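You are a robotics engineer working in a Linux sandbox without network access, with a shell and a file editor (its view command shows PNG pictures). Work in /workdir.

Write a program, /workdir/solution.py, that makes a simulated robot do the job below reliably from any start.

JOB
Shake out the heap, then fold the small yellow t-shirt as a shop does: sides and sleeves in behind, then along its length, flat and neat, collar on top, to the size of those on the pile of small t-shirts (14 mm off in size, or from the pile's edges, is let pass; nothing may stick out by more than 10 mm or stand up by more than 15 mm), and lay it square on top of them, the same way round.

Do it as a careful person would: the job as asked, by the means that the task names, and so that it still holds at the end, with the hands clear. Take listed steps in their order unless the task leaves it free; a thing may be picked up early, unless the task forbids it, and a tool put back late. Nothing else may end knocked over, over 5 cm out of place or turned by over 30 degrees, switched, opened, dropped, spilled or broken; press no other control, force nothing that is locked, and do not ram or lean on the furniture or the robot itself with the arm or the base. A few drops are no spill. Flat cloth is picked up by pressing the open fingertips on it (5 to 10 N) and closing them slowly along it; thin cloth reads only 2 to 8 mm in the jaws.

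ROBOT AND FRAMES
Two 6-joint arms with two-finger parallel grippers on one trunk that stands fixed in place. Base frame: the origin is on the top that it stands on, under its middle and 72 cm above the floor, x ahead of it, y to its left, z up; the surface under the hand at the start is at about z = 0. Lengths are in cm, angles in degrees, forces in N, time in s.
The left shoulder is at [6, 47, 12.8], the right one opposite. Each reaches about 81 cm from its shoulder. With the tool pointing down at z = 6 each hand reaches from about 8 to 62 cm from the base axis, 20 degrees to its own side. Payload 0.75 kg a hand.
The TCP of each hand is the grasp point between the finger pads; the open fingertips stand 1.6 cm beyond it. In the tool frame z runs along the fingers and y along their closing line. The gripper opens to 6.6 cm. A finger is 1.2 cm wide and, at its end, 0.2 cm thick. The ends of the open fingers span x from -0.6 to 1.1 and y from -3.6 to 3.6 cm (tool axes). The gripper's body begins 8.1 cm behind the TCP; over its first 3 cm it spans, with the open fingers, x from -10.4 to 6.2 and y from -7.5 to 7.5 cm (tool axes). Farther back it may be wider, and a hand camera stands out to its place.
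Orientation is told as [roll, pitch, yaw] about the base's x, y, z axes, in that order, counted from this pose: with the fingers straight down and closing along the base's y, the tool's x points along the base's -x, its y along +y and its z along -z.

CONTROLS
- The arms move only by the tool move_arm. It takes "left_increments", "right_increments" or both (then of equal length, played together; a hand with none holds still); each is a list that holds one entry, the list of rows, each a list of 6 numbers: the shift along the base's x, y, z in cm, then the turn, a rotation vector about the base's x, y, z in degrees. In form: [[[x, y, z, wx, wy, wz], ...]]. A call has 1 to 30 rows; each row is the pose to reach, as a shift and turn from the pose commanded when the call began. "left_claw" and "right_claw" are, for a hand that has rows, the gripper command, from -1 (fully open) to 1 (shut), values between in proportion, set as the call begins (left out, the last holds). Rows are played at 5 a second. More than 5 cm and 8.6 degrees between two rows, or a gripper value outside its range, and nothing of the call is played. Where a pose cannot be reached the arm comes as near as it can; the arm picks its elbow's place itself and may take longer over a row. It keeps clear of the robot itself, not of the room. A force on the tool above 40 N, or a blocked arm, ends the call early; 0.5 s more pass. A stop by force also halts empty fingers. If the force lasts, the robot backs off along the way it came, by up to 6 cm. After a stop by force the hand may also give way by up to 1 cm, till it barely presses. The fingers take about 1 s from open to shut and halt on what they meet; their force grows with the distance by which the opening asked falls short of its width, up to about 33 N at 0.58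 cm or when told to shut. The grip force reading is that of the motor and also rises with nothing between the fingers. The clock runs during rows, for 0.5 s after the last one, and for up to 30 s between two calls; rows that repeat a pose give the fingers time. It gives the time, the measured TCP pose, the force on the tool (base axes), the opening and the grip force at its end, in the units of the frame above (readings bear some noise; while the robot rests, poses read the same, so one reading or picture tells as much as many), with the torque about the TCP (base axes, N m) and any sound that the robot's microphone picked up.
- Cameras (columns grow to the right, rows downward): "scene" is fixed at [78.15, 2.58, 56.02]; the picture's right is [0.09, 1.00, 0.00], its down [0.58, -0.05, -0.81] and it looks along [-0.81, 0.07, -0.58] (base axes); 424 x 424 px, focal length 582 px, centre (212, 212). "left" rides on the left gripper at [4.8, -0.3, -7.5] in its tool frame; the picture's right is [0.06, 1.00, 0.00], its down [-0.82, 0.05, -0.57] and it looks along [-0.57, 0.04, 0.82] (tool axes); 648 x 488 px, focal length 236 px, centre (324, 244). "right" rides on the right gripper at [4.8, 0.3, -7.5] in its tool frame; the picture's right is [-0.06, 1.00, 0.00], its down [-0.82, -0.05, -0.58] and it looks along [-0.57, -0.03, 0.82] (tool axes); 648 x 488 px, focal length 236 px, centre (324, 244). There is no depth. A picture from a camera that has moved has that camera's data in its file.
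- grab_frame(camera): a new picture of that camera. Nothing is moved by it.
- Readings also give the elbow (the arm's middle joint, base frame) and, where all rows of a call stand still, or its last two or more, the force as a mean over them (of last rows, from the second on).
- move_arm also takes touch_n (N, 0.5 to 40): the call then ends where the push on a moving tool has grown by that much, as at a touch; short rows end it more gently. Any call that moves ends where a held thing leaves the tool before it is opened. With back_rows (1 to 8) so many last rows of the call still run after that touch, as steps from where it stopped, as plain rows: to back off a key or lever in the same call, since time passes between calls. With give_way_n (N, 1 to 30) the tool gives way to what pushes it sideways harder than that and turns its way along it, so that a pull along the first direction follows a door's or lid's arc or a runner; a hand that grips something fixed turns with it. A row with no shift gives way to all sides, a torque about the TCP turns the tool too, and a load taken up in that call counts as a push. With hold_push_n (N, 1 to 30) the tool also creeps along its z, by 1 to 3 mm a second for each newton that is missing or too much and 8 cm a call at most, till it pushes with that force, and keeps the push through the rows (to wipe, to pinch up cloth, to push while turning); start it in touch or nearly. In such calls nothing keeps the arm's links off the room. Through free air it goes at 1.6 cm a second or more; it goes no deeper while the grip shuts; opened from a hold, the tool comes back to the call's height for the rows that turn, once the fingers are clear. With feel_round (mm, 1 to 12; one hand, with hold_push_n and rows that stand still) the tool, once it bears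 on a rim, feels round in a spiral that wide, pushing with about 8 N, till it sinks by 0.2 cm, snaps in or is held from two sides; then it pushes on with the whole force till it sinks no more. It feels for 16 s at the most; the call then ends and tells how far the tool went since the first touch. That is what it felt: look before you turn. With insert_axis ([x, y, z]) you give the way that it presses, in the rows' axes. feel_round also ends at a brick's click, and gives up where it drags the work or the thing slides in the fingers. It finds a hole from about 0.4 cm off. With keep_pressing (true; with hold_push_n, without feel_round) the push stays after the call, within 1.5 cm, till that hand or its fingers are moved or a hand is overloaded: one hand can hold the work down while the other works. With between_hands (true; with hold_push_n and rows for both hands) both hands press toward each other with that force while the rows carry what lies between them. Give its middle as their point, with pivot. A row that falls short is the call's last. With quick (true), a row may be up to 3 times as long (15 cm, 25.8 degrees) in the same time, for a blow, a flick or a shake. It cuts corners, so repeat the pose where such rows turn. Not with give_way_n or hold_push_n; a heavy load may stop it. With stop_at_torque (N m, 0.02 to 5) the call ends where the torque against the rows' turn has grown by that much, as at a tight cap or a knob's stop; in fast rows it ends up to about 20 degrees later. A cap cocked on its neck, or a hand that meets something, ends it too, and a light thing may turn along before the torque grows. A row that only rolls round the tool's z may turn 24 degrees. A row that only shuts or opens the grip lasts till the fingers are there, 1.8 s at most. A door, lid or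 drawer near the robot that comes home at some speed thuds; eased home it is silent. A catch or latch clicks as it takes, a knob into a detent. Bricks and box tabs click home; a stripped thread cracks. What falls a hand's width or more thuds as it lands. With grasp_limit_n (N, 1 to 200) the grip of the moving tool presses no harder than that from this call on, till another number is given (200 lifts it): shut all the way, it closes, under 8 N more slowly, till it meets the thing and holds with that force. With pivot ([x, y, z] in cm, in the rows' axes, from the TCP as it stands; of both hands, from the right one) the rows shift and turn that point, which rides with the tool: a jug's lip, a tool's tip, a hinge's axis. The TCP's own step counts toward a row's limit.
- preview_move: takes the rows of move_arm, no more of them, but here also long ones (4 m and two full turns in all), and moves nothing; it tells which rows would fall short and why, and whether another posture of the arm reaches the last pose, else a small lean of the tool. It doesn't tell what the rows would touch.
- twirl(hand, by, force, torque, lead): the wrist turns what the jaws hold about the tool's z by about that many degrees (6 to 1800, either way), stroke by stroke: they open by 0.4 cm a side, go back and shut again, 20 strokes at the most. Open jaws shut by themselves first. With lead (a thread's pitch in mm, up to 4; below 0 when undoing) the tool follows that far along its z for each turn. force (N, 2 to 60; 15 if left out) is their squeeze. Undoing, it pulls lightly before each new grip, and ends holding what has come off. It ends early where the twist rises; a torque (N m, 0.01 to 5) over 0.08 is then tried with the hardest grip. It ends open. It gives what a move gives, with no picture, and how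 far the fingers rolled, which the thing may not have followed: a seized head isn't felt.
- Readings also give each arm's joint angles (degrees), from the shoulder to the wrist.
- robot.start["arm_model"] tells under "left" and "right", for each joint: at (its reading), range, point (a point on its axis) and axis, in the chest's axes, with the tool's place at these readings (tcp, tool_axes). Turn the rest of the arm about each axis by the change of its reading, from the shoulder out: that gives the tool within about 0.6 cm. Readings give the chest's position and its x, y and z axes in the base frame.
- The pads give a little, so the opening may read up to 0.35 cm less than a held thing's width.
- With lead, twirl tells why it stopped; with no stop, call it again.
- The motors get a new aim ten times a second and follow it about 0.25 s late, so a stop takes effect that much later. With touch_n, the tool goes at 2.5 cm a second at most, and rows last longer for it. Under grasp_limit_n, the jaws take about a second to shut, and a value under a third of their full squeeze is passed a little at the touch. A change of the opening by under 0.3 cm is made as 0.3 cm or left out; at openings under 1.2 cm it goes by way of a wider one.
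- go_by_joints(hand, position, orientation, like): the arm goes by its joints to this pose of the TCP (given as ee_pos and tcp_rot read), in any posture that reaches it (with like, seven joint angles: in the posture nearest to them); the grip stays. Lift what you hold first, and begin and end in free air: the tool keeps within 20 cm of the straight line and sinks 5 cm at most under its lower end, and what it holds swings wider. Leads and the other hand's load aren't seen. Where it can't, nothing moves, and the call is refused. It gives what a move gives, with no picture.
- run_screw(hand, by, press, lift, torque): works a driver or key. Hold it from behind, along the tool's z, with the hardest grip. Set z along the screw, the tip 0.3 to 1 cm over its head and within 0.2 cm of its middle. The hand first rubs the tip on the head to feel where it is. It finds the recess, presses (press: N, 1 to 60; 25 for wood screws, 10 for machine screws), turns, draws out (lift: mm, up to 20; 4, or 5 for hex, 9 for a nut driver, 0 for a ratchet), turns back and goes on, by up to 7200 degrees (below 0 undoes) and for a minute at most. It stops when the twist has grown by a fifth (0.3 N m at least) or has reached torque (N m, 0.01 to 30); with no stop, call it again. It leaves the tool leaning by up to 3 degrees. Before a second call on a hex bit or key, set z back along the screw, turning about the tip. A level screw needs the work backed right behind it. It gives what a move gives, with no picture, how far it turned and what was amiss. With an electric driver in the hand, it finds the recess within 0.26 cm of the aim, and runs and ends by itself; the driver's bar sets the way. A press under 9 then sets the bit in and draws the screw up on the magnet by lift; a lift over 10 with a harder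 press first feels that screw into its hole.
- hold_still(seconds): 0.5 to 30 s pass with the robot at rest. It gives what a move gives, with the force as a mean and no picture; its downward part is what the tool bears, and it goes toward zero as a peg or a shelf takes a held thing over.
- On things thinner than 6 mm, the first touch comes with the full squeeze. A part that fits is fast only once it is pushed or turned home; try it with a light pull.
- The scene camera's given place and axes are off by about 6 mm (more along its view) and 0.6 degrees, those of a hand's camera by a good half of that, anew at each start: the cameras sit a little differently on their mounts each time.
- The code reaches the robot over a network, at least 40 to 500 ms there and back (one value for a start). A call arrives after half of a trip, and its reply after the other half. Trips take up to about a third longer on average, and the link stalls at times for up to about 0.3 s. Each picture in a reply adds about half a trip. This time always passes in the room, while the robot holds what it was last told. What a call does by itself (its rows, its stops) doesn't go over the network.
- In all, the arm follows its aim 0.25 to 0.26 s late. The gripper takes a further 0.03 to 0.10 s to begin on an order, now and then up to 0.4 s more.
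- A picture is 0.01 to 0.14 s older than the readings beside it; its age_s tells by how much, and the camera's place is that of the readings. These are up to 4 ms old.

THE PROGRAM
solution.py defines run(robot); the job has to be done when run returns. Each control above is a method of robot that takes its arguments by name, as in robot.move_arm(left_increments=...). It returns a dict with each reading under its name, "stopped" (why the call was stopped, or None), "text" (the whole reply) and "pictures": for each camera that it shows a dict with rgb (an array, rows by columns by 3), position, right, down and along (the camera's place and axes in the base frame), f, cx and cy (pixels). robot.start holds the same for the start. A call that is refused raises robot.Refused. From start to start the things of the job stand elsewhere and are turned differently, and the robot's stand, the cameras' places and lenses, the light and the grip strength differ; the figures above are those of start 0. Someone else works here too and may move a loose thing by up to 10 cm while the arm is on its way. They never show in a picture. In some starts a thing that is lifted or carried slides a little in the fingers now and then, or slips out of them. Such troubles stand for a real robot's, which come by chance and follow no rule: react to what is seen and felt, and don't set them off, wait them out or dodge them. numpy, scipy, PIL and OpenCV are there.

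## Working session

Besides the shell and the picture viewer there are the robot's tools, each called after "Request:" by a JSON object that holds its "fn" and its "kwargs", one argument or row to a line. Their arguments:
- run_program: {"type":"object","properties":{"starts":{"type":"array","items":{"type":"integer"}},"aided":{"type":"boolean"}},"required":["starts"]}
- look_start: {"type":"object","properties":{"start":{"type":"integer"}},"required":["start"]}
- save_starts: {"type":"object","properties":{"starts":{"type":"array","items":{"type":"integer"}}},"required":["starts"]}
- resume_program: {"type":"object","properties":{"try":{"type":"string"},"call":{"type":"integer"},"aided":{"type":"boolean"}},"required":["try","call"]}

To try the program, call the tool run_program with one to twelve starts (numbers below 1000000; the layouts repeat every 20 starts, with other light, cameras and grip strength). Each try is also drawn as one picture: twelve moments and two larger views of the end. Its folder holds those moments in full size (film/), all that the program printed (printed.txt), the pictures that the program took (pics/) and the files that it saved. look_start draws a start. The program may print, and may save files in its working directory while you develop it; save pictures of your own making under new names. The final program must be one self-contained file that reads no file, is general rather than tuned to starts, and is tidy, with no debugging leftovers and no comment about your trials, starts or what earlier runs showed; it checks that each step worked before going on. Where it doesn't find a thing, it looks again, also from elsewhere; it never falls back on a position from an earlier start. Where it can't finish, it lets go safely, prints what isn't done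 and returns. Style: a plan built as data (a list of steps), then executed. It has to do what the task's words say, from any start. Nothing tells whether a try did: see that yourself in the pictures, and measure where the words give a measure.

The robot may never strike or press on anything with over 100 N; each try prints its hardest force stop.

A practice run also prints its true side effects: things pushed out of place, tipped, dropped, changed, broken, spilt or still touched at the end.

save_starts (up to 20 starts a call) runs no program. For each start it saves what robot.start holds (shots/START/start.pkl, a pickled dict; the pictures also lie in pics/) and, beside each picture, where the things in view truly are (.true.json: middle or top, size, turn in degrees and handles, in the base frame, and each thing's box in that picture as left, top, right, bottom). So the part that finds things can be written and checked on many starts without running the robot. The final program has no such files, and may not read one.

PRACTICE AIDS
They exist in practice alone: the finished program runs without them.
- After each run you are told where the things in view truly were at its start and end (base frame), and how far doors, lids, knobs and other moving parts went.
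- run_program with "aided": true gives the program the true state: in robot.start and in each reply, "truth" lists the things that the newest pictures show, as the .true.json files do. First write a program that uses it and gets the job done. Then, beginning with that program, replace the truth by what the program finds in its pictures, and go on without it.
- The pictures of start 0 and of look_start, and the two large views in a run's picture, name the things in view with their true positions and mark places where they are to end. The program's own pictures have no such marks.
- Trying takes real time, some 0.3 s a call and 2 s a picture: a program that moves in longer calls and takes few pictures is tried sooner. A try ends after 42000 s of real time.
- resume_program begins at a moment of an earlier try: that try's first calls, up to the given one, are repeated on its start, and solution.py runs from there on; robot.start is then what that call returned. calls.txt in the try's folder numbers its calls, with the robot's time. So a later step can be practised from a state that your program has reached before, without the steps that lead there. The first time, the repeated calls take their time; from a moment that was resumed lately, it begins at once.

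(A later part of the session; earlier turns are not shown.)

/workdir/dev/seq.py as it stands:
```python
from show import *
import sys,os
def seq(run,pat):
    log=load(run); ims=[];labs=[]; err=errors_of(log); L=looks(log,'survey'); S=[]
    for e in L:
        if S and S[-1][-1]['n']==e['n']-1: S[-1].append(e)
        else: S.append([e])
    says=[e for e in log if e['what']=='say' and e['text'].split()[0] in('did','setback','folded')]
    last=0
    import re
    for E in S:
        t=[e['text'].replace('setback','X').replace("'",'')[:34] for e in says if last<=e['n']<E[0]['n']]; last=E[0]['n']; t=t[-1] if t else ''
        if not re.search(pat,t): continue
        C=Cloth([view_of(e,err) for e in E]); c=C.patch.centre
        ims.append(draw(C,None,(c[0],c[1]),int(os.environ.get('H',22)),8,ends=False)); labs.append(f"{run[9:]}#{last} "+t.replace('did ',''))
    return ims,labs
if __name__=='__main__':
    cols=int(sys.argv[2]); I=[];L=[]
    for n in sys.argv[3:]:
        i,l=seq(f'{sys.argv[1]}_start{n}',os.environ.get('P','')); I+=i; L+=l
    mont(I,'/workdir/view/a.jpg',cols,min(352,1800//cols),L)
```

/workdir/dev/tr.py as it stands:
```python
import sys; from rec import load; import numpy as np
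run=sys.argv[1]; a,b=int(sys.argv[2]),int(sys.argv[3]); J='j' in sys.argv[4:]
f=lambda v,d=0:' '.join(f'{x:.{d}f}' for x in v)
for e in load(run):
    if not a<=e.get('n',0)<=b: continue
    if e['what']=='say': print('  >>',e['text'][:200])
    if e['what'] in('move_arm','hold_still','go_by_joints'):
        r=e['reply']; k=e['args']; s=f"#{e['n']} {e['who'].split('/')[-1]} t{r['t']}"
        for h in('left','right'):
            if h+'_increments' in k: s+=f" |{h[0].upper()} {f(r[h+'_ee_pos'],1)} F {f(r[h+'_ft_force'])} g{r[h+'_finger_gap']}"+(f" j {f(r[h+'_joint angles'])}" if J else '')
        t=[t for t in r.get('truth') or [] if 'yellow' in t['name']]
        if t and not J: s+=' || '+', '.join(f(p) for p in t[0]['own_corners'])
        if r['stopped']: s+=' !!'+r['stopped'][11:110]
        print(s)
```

View /workdir/view/a.jpg

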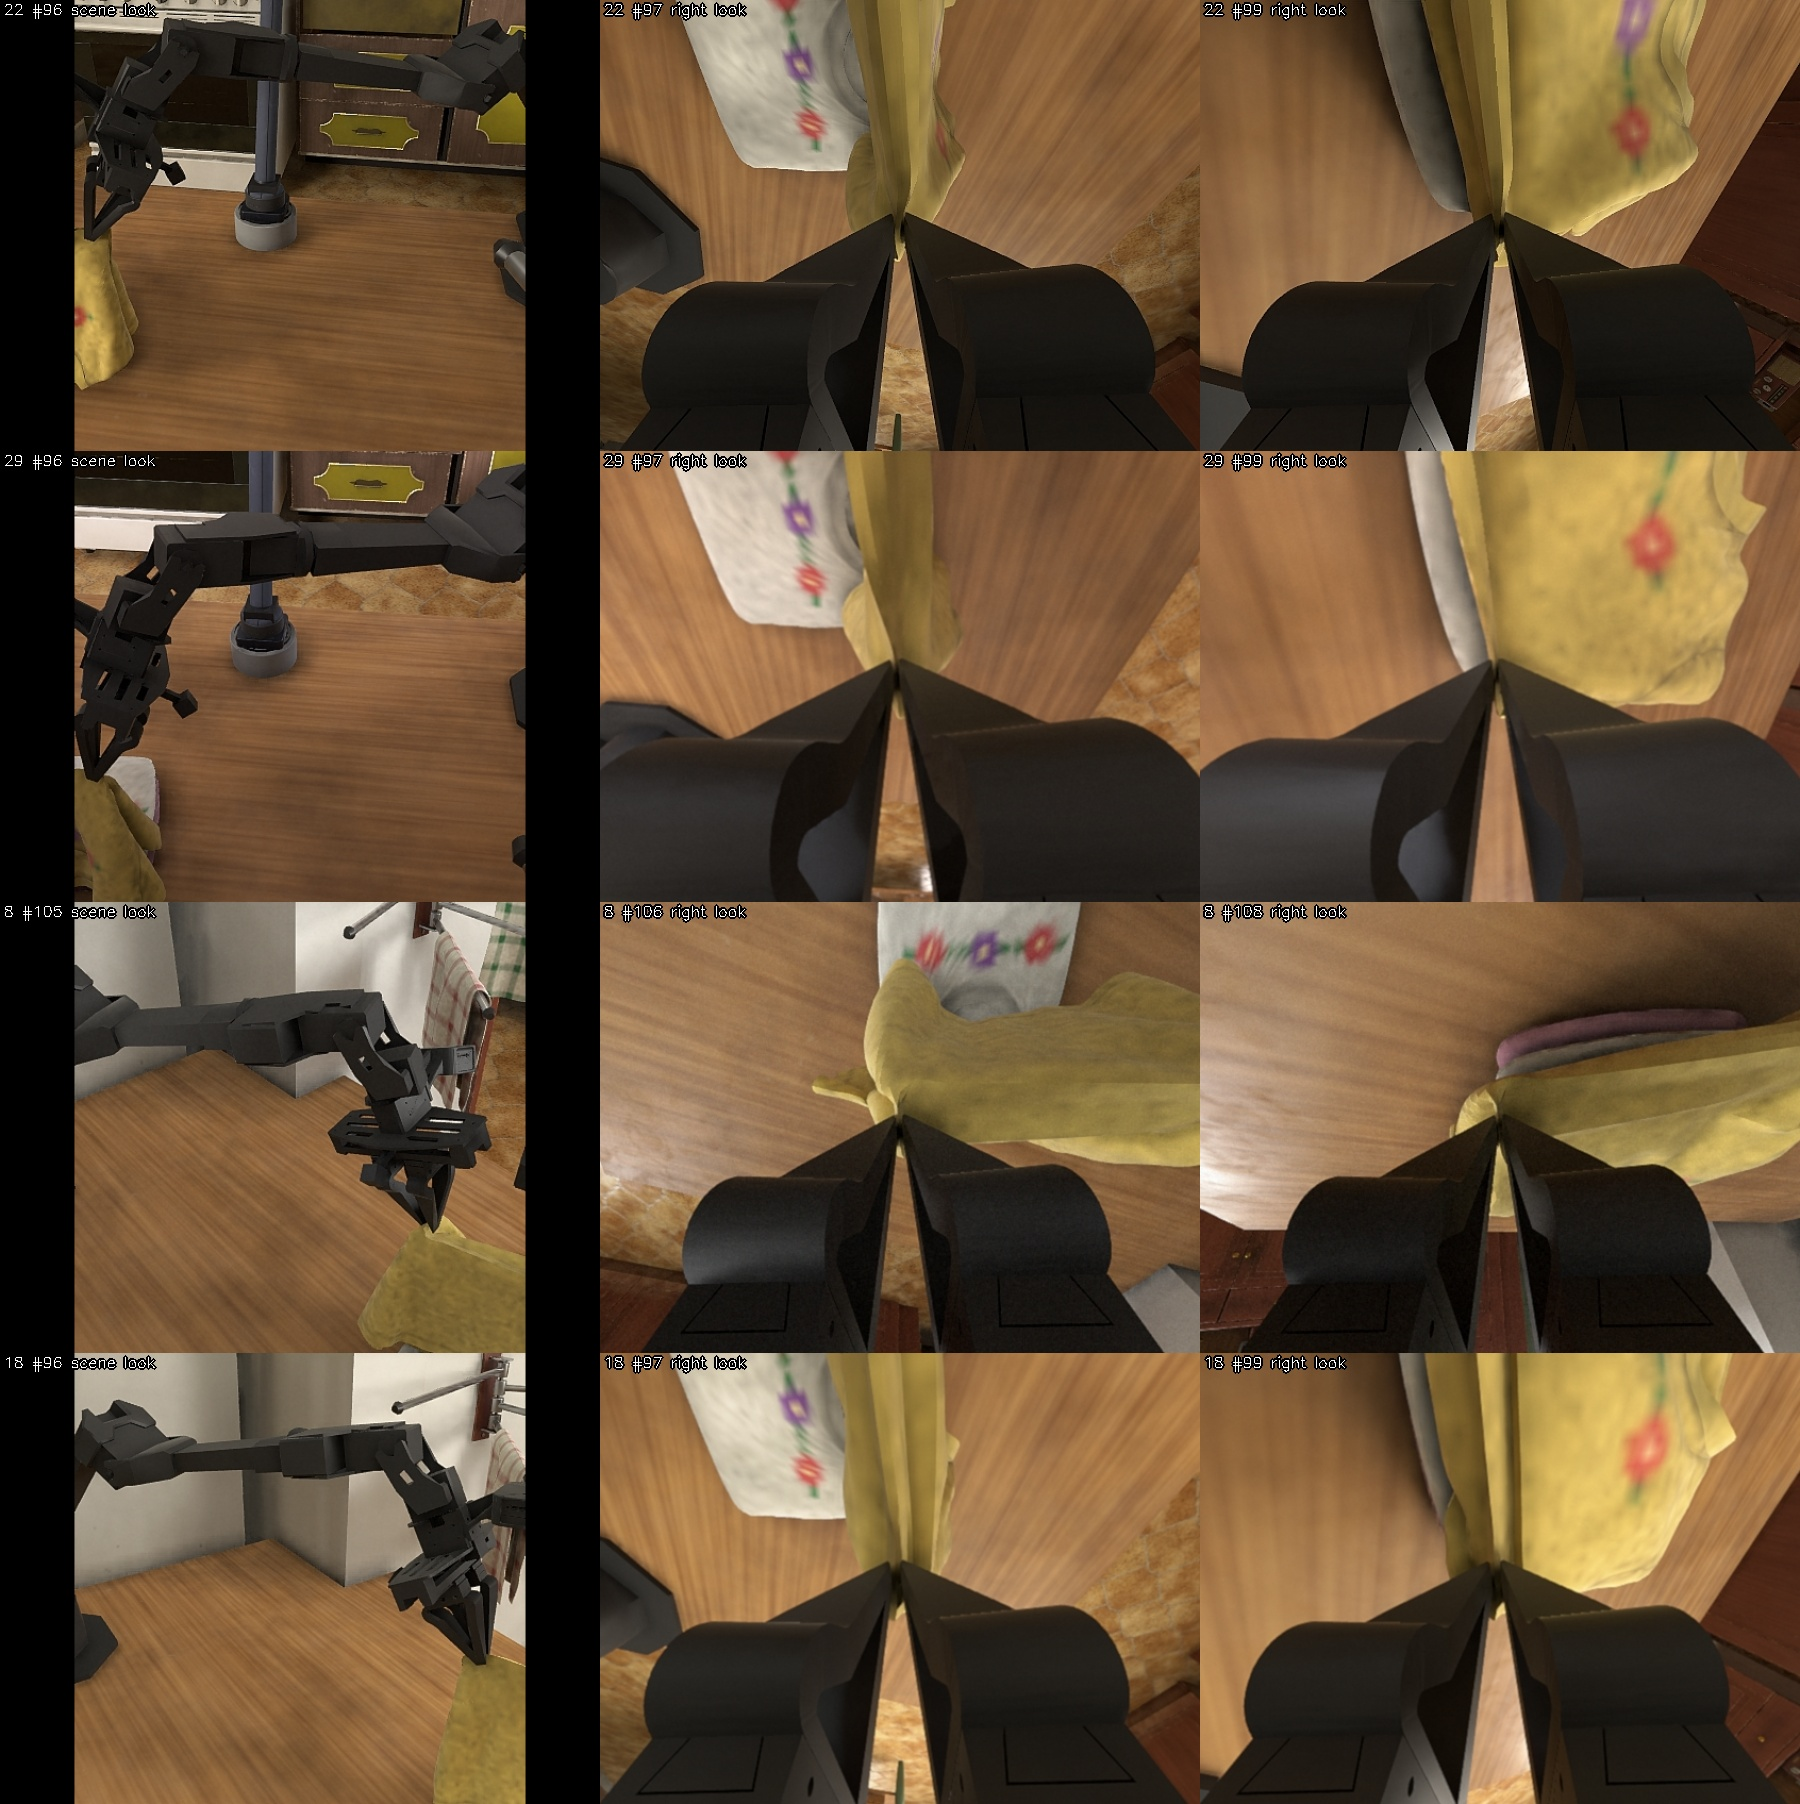

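View /workdir/runs/011_start29/film.png

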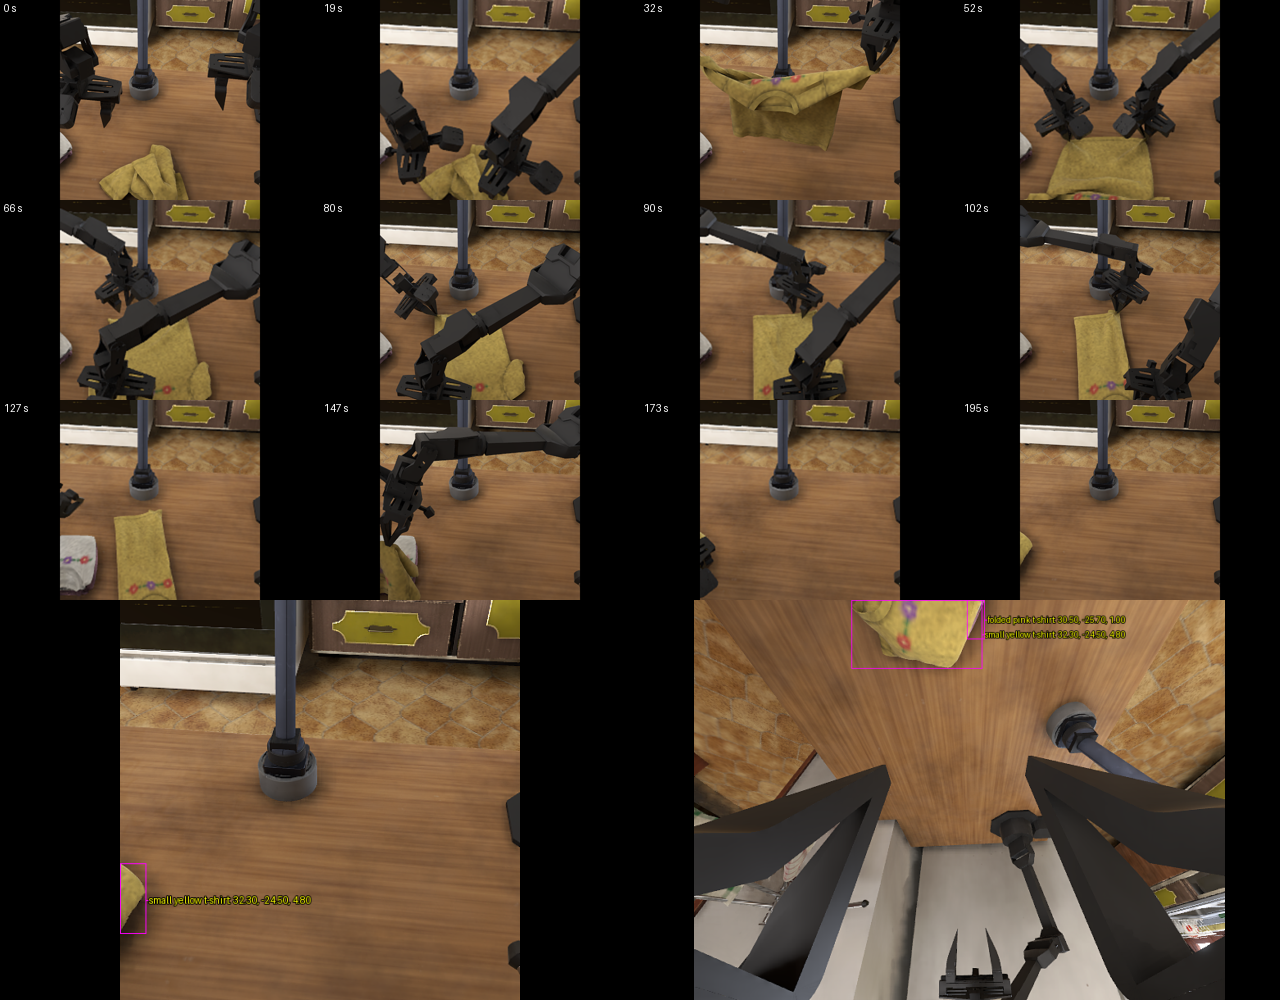

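```bash
cd /workdir/dev; python3 tr.py 011_start25 13 48 | cut -c1-230; python3 tr.py 011_start24 28 40 | cut -c1-230; python3 tr.py 011_start24 56 68 | cut -c1-230; OMP_NUM_THREADS=1 python3 seq.py 011 6 25 24 37 20
```

```text
#13 go t20.4 |L 39.7 14.1 6.4 F 1 -0 4 g3.49 |R 34.5 -4.8 6.4 F 2 2 4 g3.49 || 25 8 0, 29 5 2, 34 -5 0, 41 16 0
  >> aim right [35.  -4.6  0. ] [-0.1  0.4  0. ] 0.07
  >> aim left [40.5 14.   0. ] [-0.2  1.   0. ] 0.34
#16 take t22.9 |L 40.4 14.2 2.1 F 1 -2 11 g3.46 |R 34.6 -4.8 2.1 F 1 3 4 g3.49 || 26 9 0, 30 5 3, 34 -5 0, 41 15 0
#17 take t29.2 |L 40.5 14.1 2.1 F 0 1 10 g0.51 |R 34.9 -4.7 2.0 F 2 3 12 g0.26 || 26 9 0, 30 4 3, 35 -5 0, 40 16 0
#18 go t31.5 |L 27.8 11.7 31.8 F 8 -13 8 g0.45 |R 27.3 -4.6 32.0 F 2 6 -2 g0.26 || 19 10 17, 21 0 23, 27 -4 30, 23 14 10
#19 go t32.8 |L 27.8 16.1 33.1 F 8 -15 10 g0.45 |R 27.6 -9.2 32.9 F 10 18 10 g0.26 || 22 16 18, 22 7 22, 28 -9 32, 26 22 12
  >> stretch 24.9 24.9 0.02
#20 go t34.5 |L 27.8 19.3 33.2 F 1 -1 3 g0.0 |R 28.1 -12.5 33.2 F 2 3 4 g0.26 || 18 -10 1, 26 -15 6, 28 -12 32, 26 -15 0 !!row 1 (left hand): the held thing left the tool; the commanded pose is now the measured one
  >> setback [(2, 3)] stopped in row 1 (left hand): the held thing left the tool; the commanded pose is now the measured one
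#21 let_go t36.5 |L 27.9 19.2 41.1 F 1 -1 -5 g3.01 |R 27.9 -12.4 41.4 F -2 -2 -8 g2.94 || 18 -9 0, 26 -14 2, 18 -9 0, 26 -15 0
#22 park t39.2 |L 26.9 28.9 42.7 F -4 1 -9 g6.59 |R 26.5 -20.9 43.0 F 8 9 13 g6.56 || 18 -9 0, 26 -14 2, 18 -9 0, 26 -15 0
  >> state 0.2 False True 0.0 0.0 [ 0.2 19.5] [False, False, False, False] 257
#25 go t42.8 |L 15.6 -6.9 7.1 F 0 -2 4 g3.49 |R 26.0 -19.8 7.7 F 1 2 5 g3.46 || 18 -9 0, 26 -14 2, 18 -9 0, 26 -15 0
  >> aim right [ 26.8 -19.4   0. ] [-0.1  0.3  0. ] 0.33
  >> aim left [16.3 -7.   0. ] [0.  0.1 0. ] 0.32
#28 take t45.1 |L 15.9 -6.5 4.3 F -2 7 -4 g3.49 |R 26.1 -19.6 5.6 F -1 -1 -2 g3.46 || 18 -9 0, 26 -14 2, 18 -9 0, 26 -15 0 !!row 3 (right hand): the force on the tool passed its limit at 40 N (the readings are from after the
#29 take t46.5 |L 16.0 -6.7 4.4 F 0 -1 0 g0.22 |R 26.2 -19.7 5.6 F 1 2 0 g0.0 || 18 -9 0, 26 -14 2, 18 -9 0, 26 -15 0
  >> setback ['any'] the cloth is not in the fingers
#30 let_go t48.6 |L 15.6 -6.8 12.7 F -1 6 -5 g3.01 |R 25.9 -19.6 13.7 F 1 0 -6 g3.01 || 18 -9 0, 26 -14 2, 18 -9 0, 26 -15 0
#31 park t50.7 |L 27.3 27.9 42.2 F -2 1 -8 g6.59 |R 26.6 -20.8 43.1 F -9 -6 -14 g6.59 || 18 -9 0, 26 -14 2, 18 -9 0, 26 -15 0
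  >> state 0.2 False True 0.0 0.0 [19.7 -2.2] [False, False, False, False] 189
#34 go t54.3 |L 16.5 -6.0 7.2 F -1 12 1 g3.49 |R 27.1 -19.7 7.3 F 2 1 5 g3.49 || 18 -9 0, 26 -14 2, 18 -9 0, 26 -15 0
  >> aim right [ 27.3 -19.6   0. ] [-0.1  0.5  0. ] 0.27
  >> aim left [16.5 -6.7  0. ] [ 0.4 -0.5  0. ] 0.17
#37 take t56.6 |L 16.7 -6.4 4.8 F -0 -1 -6 g3.49 |R 26.8 -19.6 5.5 F -2 1 -3 g3.49 || 18 -9 0, 26 -14 2, 18 -9 0, 26 -15 0 !!row 3 (right hand): the force on the tool passed its limit at 40 N (the readings are from after the
#38 take t58.0 |L 16.6 -6.4 5.0 F -1 -2 -0 g0.22 |R 27.1 -19.7 5.7 F 1 -0 1 g0.0 || 18 -9 0, 26 -14 2, 18 -9 0, 26 -15 0
  >> setback ['any'] the cloth is not in the fingers
#39 let_go t60.0 |L 15.9 -6.0 13.3 F 0 -2 -5 g3.01 |R 26.9 -19.8 13.8 F 1 1 -6 g3.01 || 18 -9 0, 26 -14 2, 18 -9 0, 26 -15 0
#40 park t62.1 |L 26.6 28.3 44.0 F -6 3 -12 g6.59 |R 26.7 -21.0 43.5 F -7 -6 -15 g6.59 || 18 -9 0, 26 -14 2, 18 -9 0, 26 -15 0
  >> state 0.21 False True 0.0 0.0 [18.4 -2. ] [False, False, False, False] 327
#43 go t65.7 |L 17.1 -6.6 8.5 F -1 11 0 g3.49 |R 26.6 -19.8 7.7 F 1 2 5 g3.49 || 18 -9 0, 26 -14 2, 18 -9 0, 26 -15 0
  >> aim right [ 27.  -19.7   0. ] [-0.1  0.7  0. ] 0.35
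  >> aim left [17.  -6.3  0. ] [ 0.4 -0.5  0. ] 0.2
#46 take t68.1 |L 17.2 -6.2 4.5 F 0 -1 -6 g3.49 |R 26.4 -19.9 4.8 F 1 2 -7 g3.49 || 18 -9 0, 26 -14 2, 18 -9 0, 26 -15 0 !!row 3 (right hand): the force on the tool passed its limit at 40 N (the readings are from after the
#47 take t69.5 |L 17.3 -6.7 5.1 F -0 0 1 g0.22 |R 26.5 -19.7 4.8 F 0 1 1 g0.0 || 18 -9 0, 26 -14 2, 18 -9 0, 26 -15 0
  >> setback ['any'] the cloth is not in the fingers
#48 let_go t71.7 |L 16.7 -5.1 12.5 F 1 -2 -6 g3.01 |R 26.5 -19.6 13.1 F -0 0 -6 g3.01 || 18 -9 0, 26 -14 2, 18 -9 0, 26 -15 0
  >> state 0.69 True True 0.0 0.81 [18.7 18.8] [True, True, True, True] -2
#29 go t44.6 |L 23.7 15.2 7.0 F 1 -1 4 g3.45 |R 21.5 -11.6 7.2 F 1 1 4 g3.5 || 21 -10 1, 22 16 0, 47 20 1, 45 -17 1
  >> aim right [ 22.3 -10.1   0. ] [0.5 0.5 0. ] 0.07
  >> aim left [23.8 14.5  0. ] [ 0.5 -0.2  0. ] 0.06
#32 take t47.0 |L 24.0 14.7 1.8 F 0 -1 7 g3.45 |R 22.5 -10.5 2.0 F -4 -8 9 g3.5 || 21 -10 0, 22 16 0, 47 20 1, 45 -17 1
#33 take t53.2 |L 23.9 14.3 1.8 F -2 1 10 g0.55 |R 22.3 -10.0 2.0 F -3 -5 10 g0.28 || 21 -10 1, 23 15 1, 47 20 1, 44 -17 1
#34 go t55.5 |L 27.8 15.1 16.7 F -1 1 1 g0.0 |R 21.0 -9.2 16.7 F -1 1 1 g0.28 || 20 -9 15, 19 9 0, 43 17 1, 32 -20 1 !!row 3 (left hand): the held thing left the tool; the commanded pose is now the measured one
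  >> setback ['hem'] stopped in row 3 (left hand): the held thing left the tool; the commanded pose is now the measured one
#35 let_go t57.5 |L 27.9 14.9 25.5 F -5 9 -6 g2.99 |R 21.1 -9.1 25.8 F -5 -9 -6 g2.97 || 13 -9 1, 19 9 0, 43 17 1, 32 -20 1
#36 park t59.1 |L 27.2 28.8 42.1 F -1 -0 -8 g6.6 |R 26.5 -20.8 42.7 F -7 -5 -10 g6.58 || 13 -9 1, 19 9 0, 43 17 1, 32 -20 1
  >> state 0.54 False True 0.0 0.0 [20.1 19.8] [True, True, True, True] 346
#39 go t63.0 |L 43.5 16.0 7.3 F 1 -1 5 g3.5 |R 32.5 -20.9 7.5 F 0 1 5 g3.47 || 13 -9 1, 19 9 0, 43 17 1, 32 -20 1
  >> aim left [43.8 15.8  0. ] [-0.1  0.   0. ] 0.09
#56 take t91.9 |L 20.9 14.5 1.7 F 2 -4 13 g0.6 |R 20.6 -8.8 2.0 F -2 -0 11 g0.55 || 19 -9 0, 19 15 1, 44 23 1, 42 -16 1
#57 go t93.8 |L 27.4 14.6 21.6 F 3 -6 5 g0.0 |R 19.3 -8.3 20.3 F 0 1 2 g0.32 || 18 -8 19, 16 0 1, 39 15 1, 22 -21 1 !!row 4 (left hand): the held thing left the tool; the commanded pose is now the measured one
  >> setback ['hem'] stopped in row 4 (left hand): the held thing left the tool; the commanded pose is now the measured one
#58 let_go t95.8 |L 27.3 14.6 30.3 F -7 10 -9 g2.99 |R 19.4 -8.3 29.1 F -4 -11 -7 g3.01 || 11 -11 0, 15 1 1, 39 15 1, 22 -21 1
#59 park t97.7 |L 27.3 29.0 42.1 F 0 0 -6 g6.6 |R 26.9 -21.1 42.5 F -4 -3 -9 g6.6 || 11 -11 0, 15 1 1, 39 15 1, 22 -21 1
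  >> state 0.45 False True 0.0 0.0 [21.6 20.5] [True, True, True, True] 336
#62 go t101.0 |L 38.8 15.3 7.5 F 3 -1 5 g3.5 |R 22.4 -21.6 7.5 F 1 1 5 g3.5 || 11 -11 0, 15 1 1, 39 15 1, 22 -21 1
  >> aim left [39.5 14.8  0. ] [-0.2 -0.4  0. ] 0.11
  >> aim right [ 22.8 -20.8   0. ] [-0.1  0.6  0. ] 0.08
#65 take t103.3 |L 39.4 15.1 1.6 F 1 -1 6 g3.47 |R 22.0 -21.3 1.8 F -0 -1 9 g3.5 || 11 -11 0, 15 1 1, 39 15 1, 22 -21 1
#66 take t105.5 |L 39.4 15.0 1.6 F 3 -3 13 g0.23 |R 21.5 -21.1 1.8 F -3 0 12 g0.28 || 11 -11 0, 15 1 1, 39 15 2, 21 -20 1
#67 go t107.8 |L 28.1 21.6 33.0 F 6 -9 8 g0.23 |R 28.4 -15.7 32.8 F 8 12 8 g0.28 || 30 -9 5, 30 16 6, 28 22 33, 28 -15 32
#68 fling t109.5 |L 27.8 22.0 33.1 F -6 8 -10 g0.23 |R 28.0 -16.3 33.2 F -6 -10 -9 g0.28 || 27 -10 5, 27 15 6, 28 22 33, 28 -16 32
```

View /workdir/view/a.jpg

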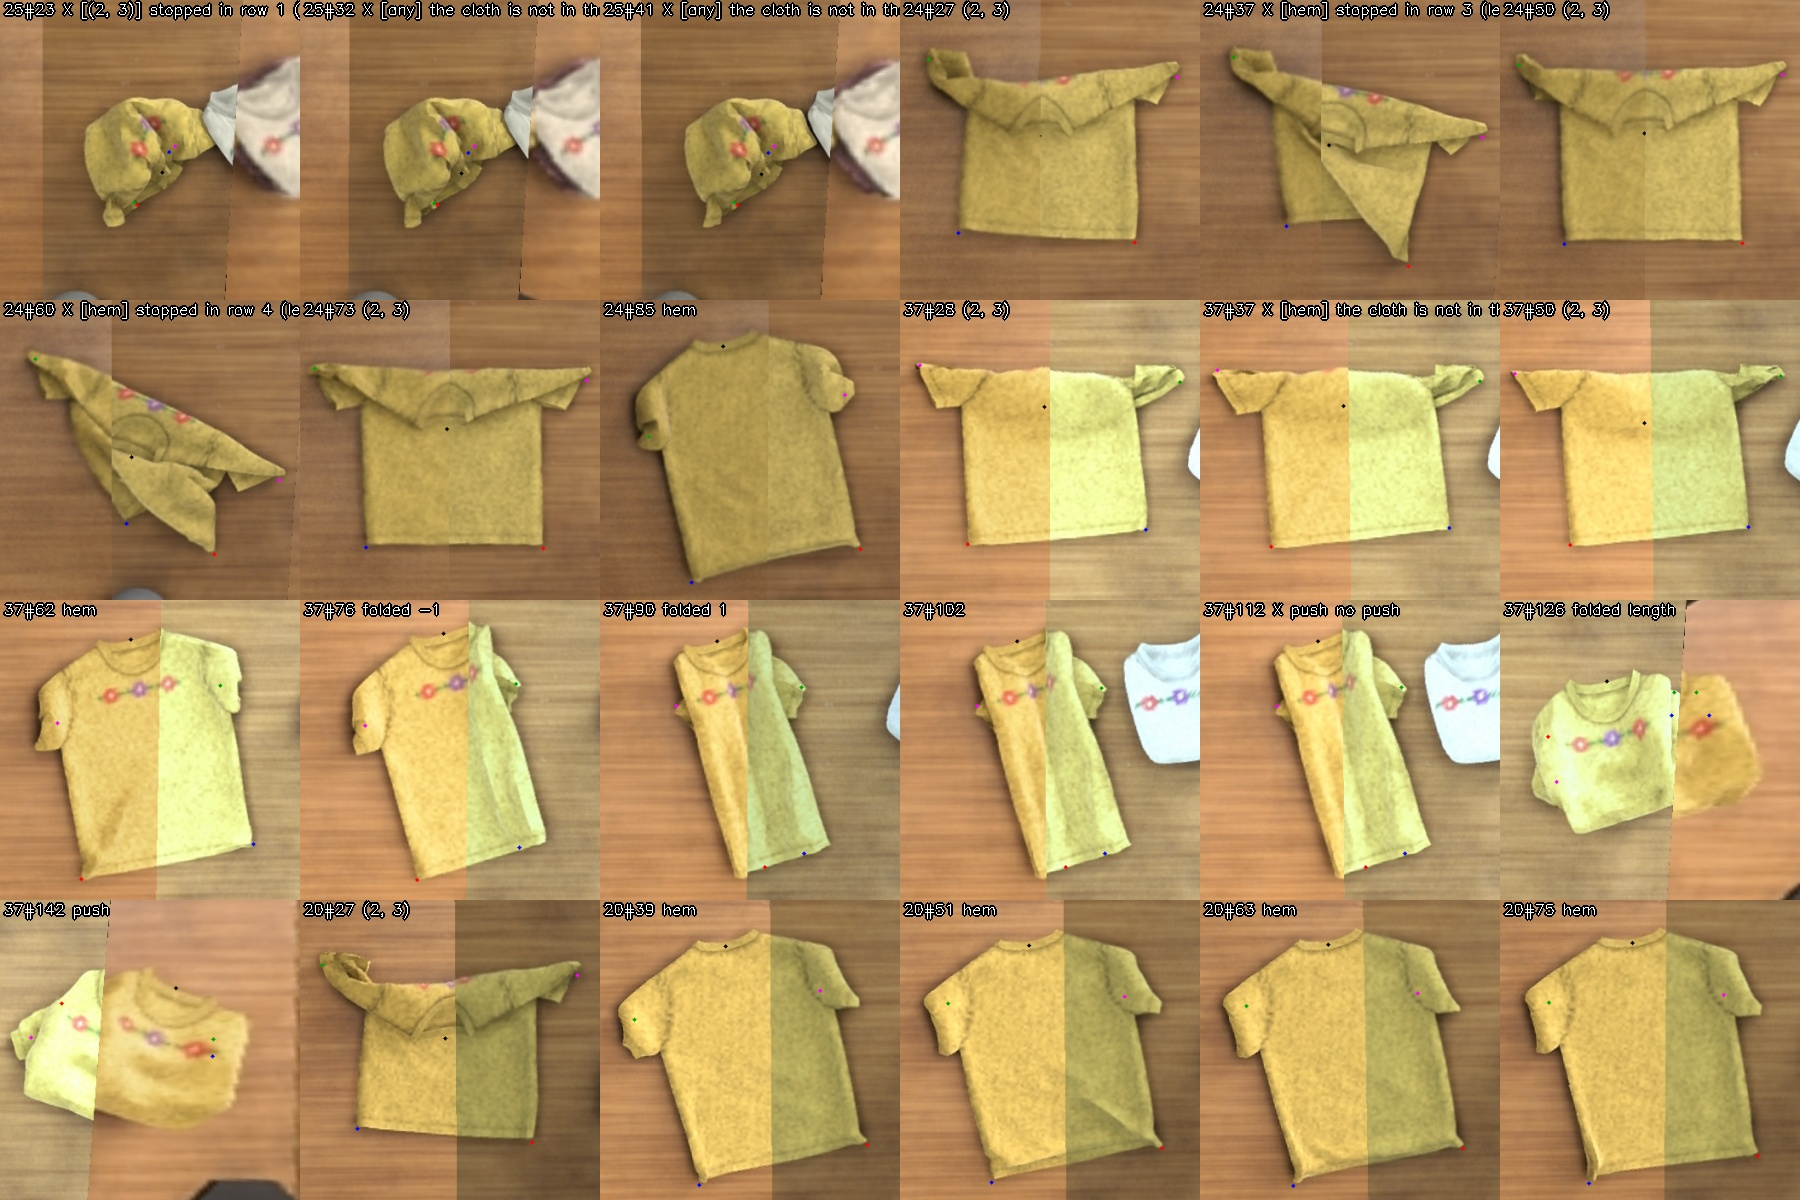

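```bash
cd /workdir && ls . src dev && wc -l src/*.py dev/ex.py solution.py && cat build.sh
```

```text
.:
build.sh
dev
pics
runs
shots
solution.py
src
start0
view

dev:
__pycache__
cal.py
cal_004_start0.pkl
cal_004_start2.pkl
core.py
dry.sh
ex.py
fake.py
fin.py
k1.py
lib.py
mont.py
pin.py
q.py
raw.py
rec.py
rt.py
s007.py
s010.py
seq.py
show.py
t1.py
t2.py
t3.py
t4.py
t5.py
t6.py
t7.py
t8.py
t8b.py
tr.py
vis.py

src:
a_base.py
b_see.py
c_move.py
d_cloth.py
f_hands.py
g_push.py
  150 src/a_base.py
  192 src/b_see.py
   82 src/c_move.py
  193 src/d_cloth.py
  198 src/f_hands.py
   52 src/g_push.py
   75 dev/ex.py
  114 solution.py
 1056 total
#!/bin/sh
cd /workdir; cat src/[a-z]_*.py > dev/core.py
```

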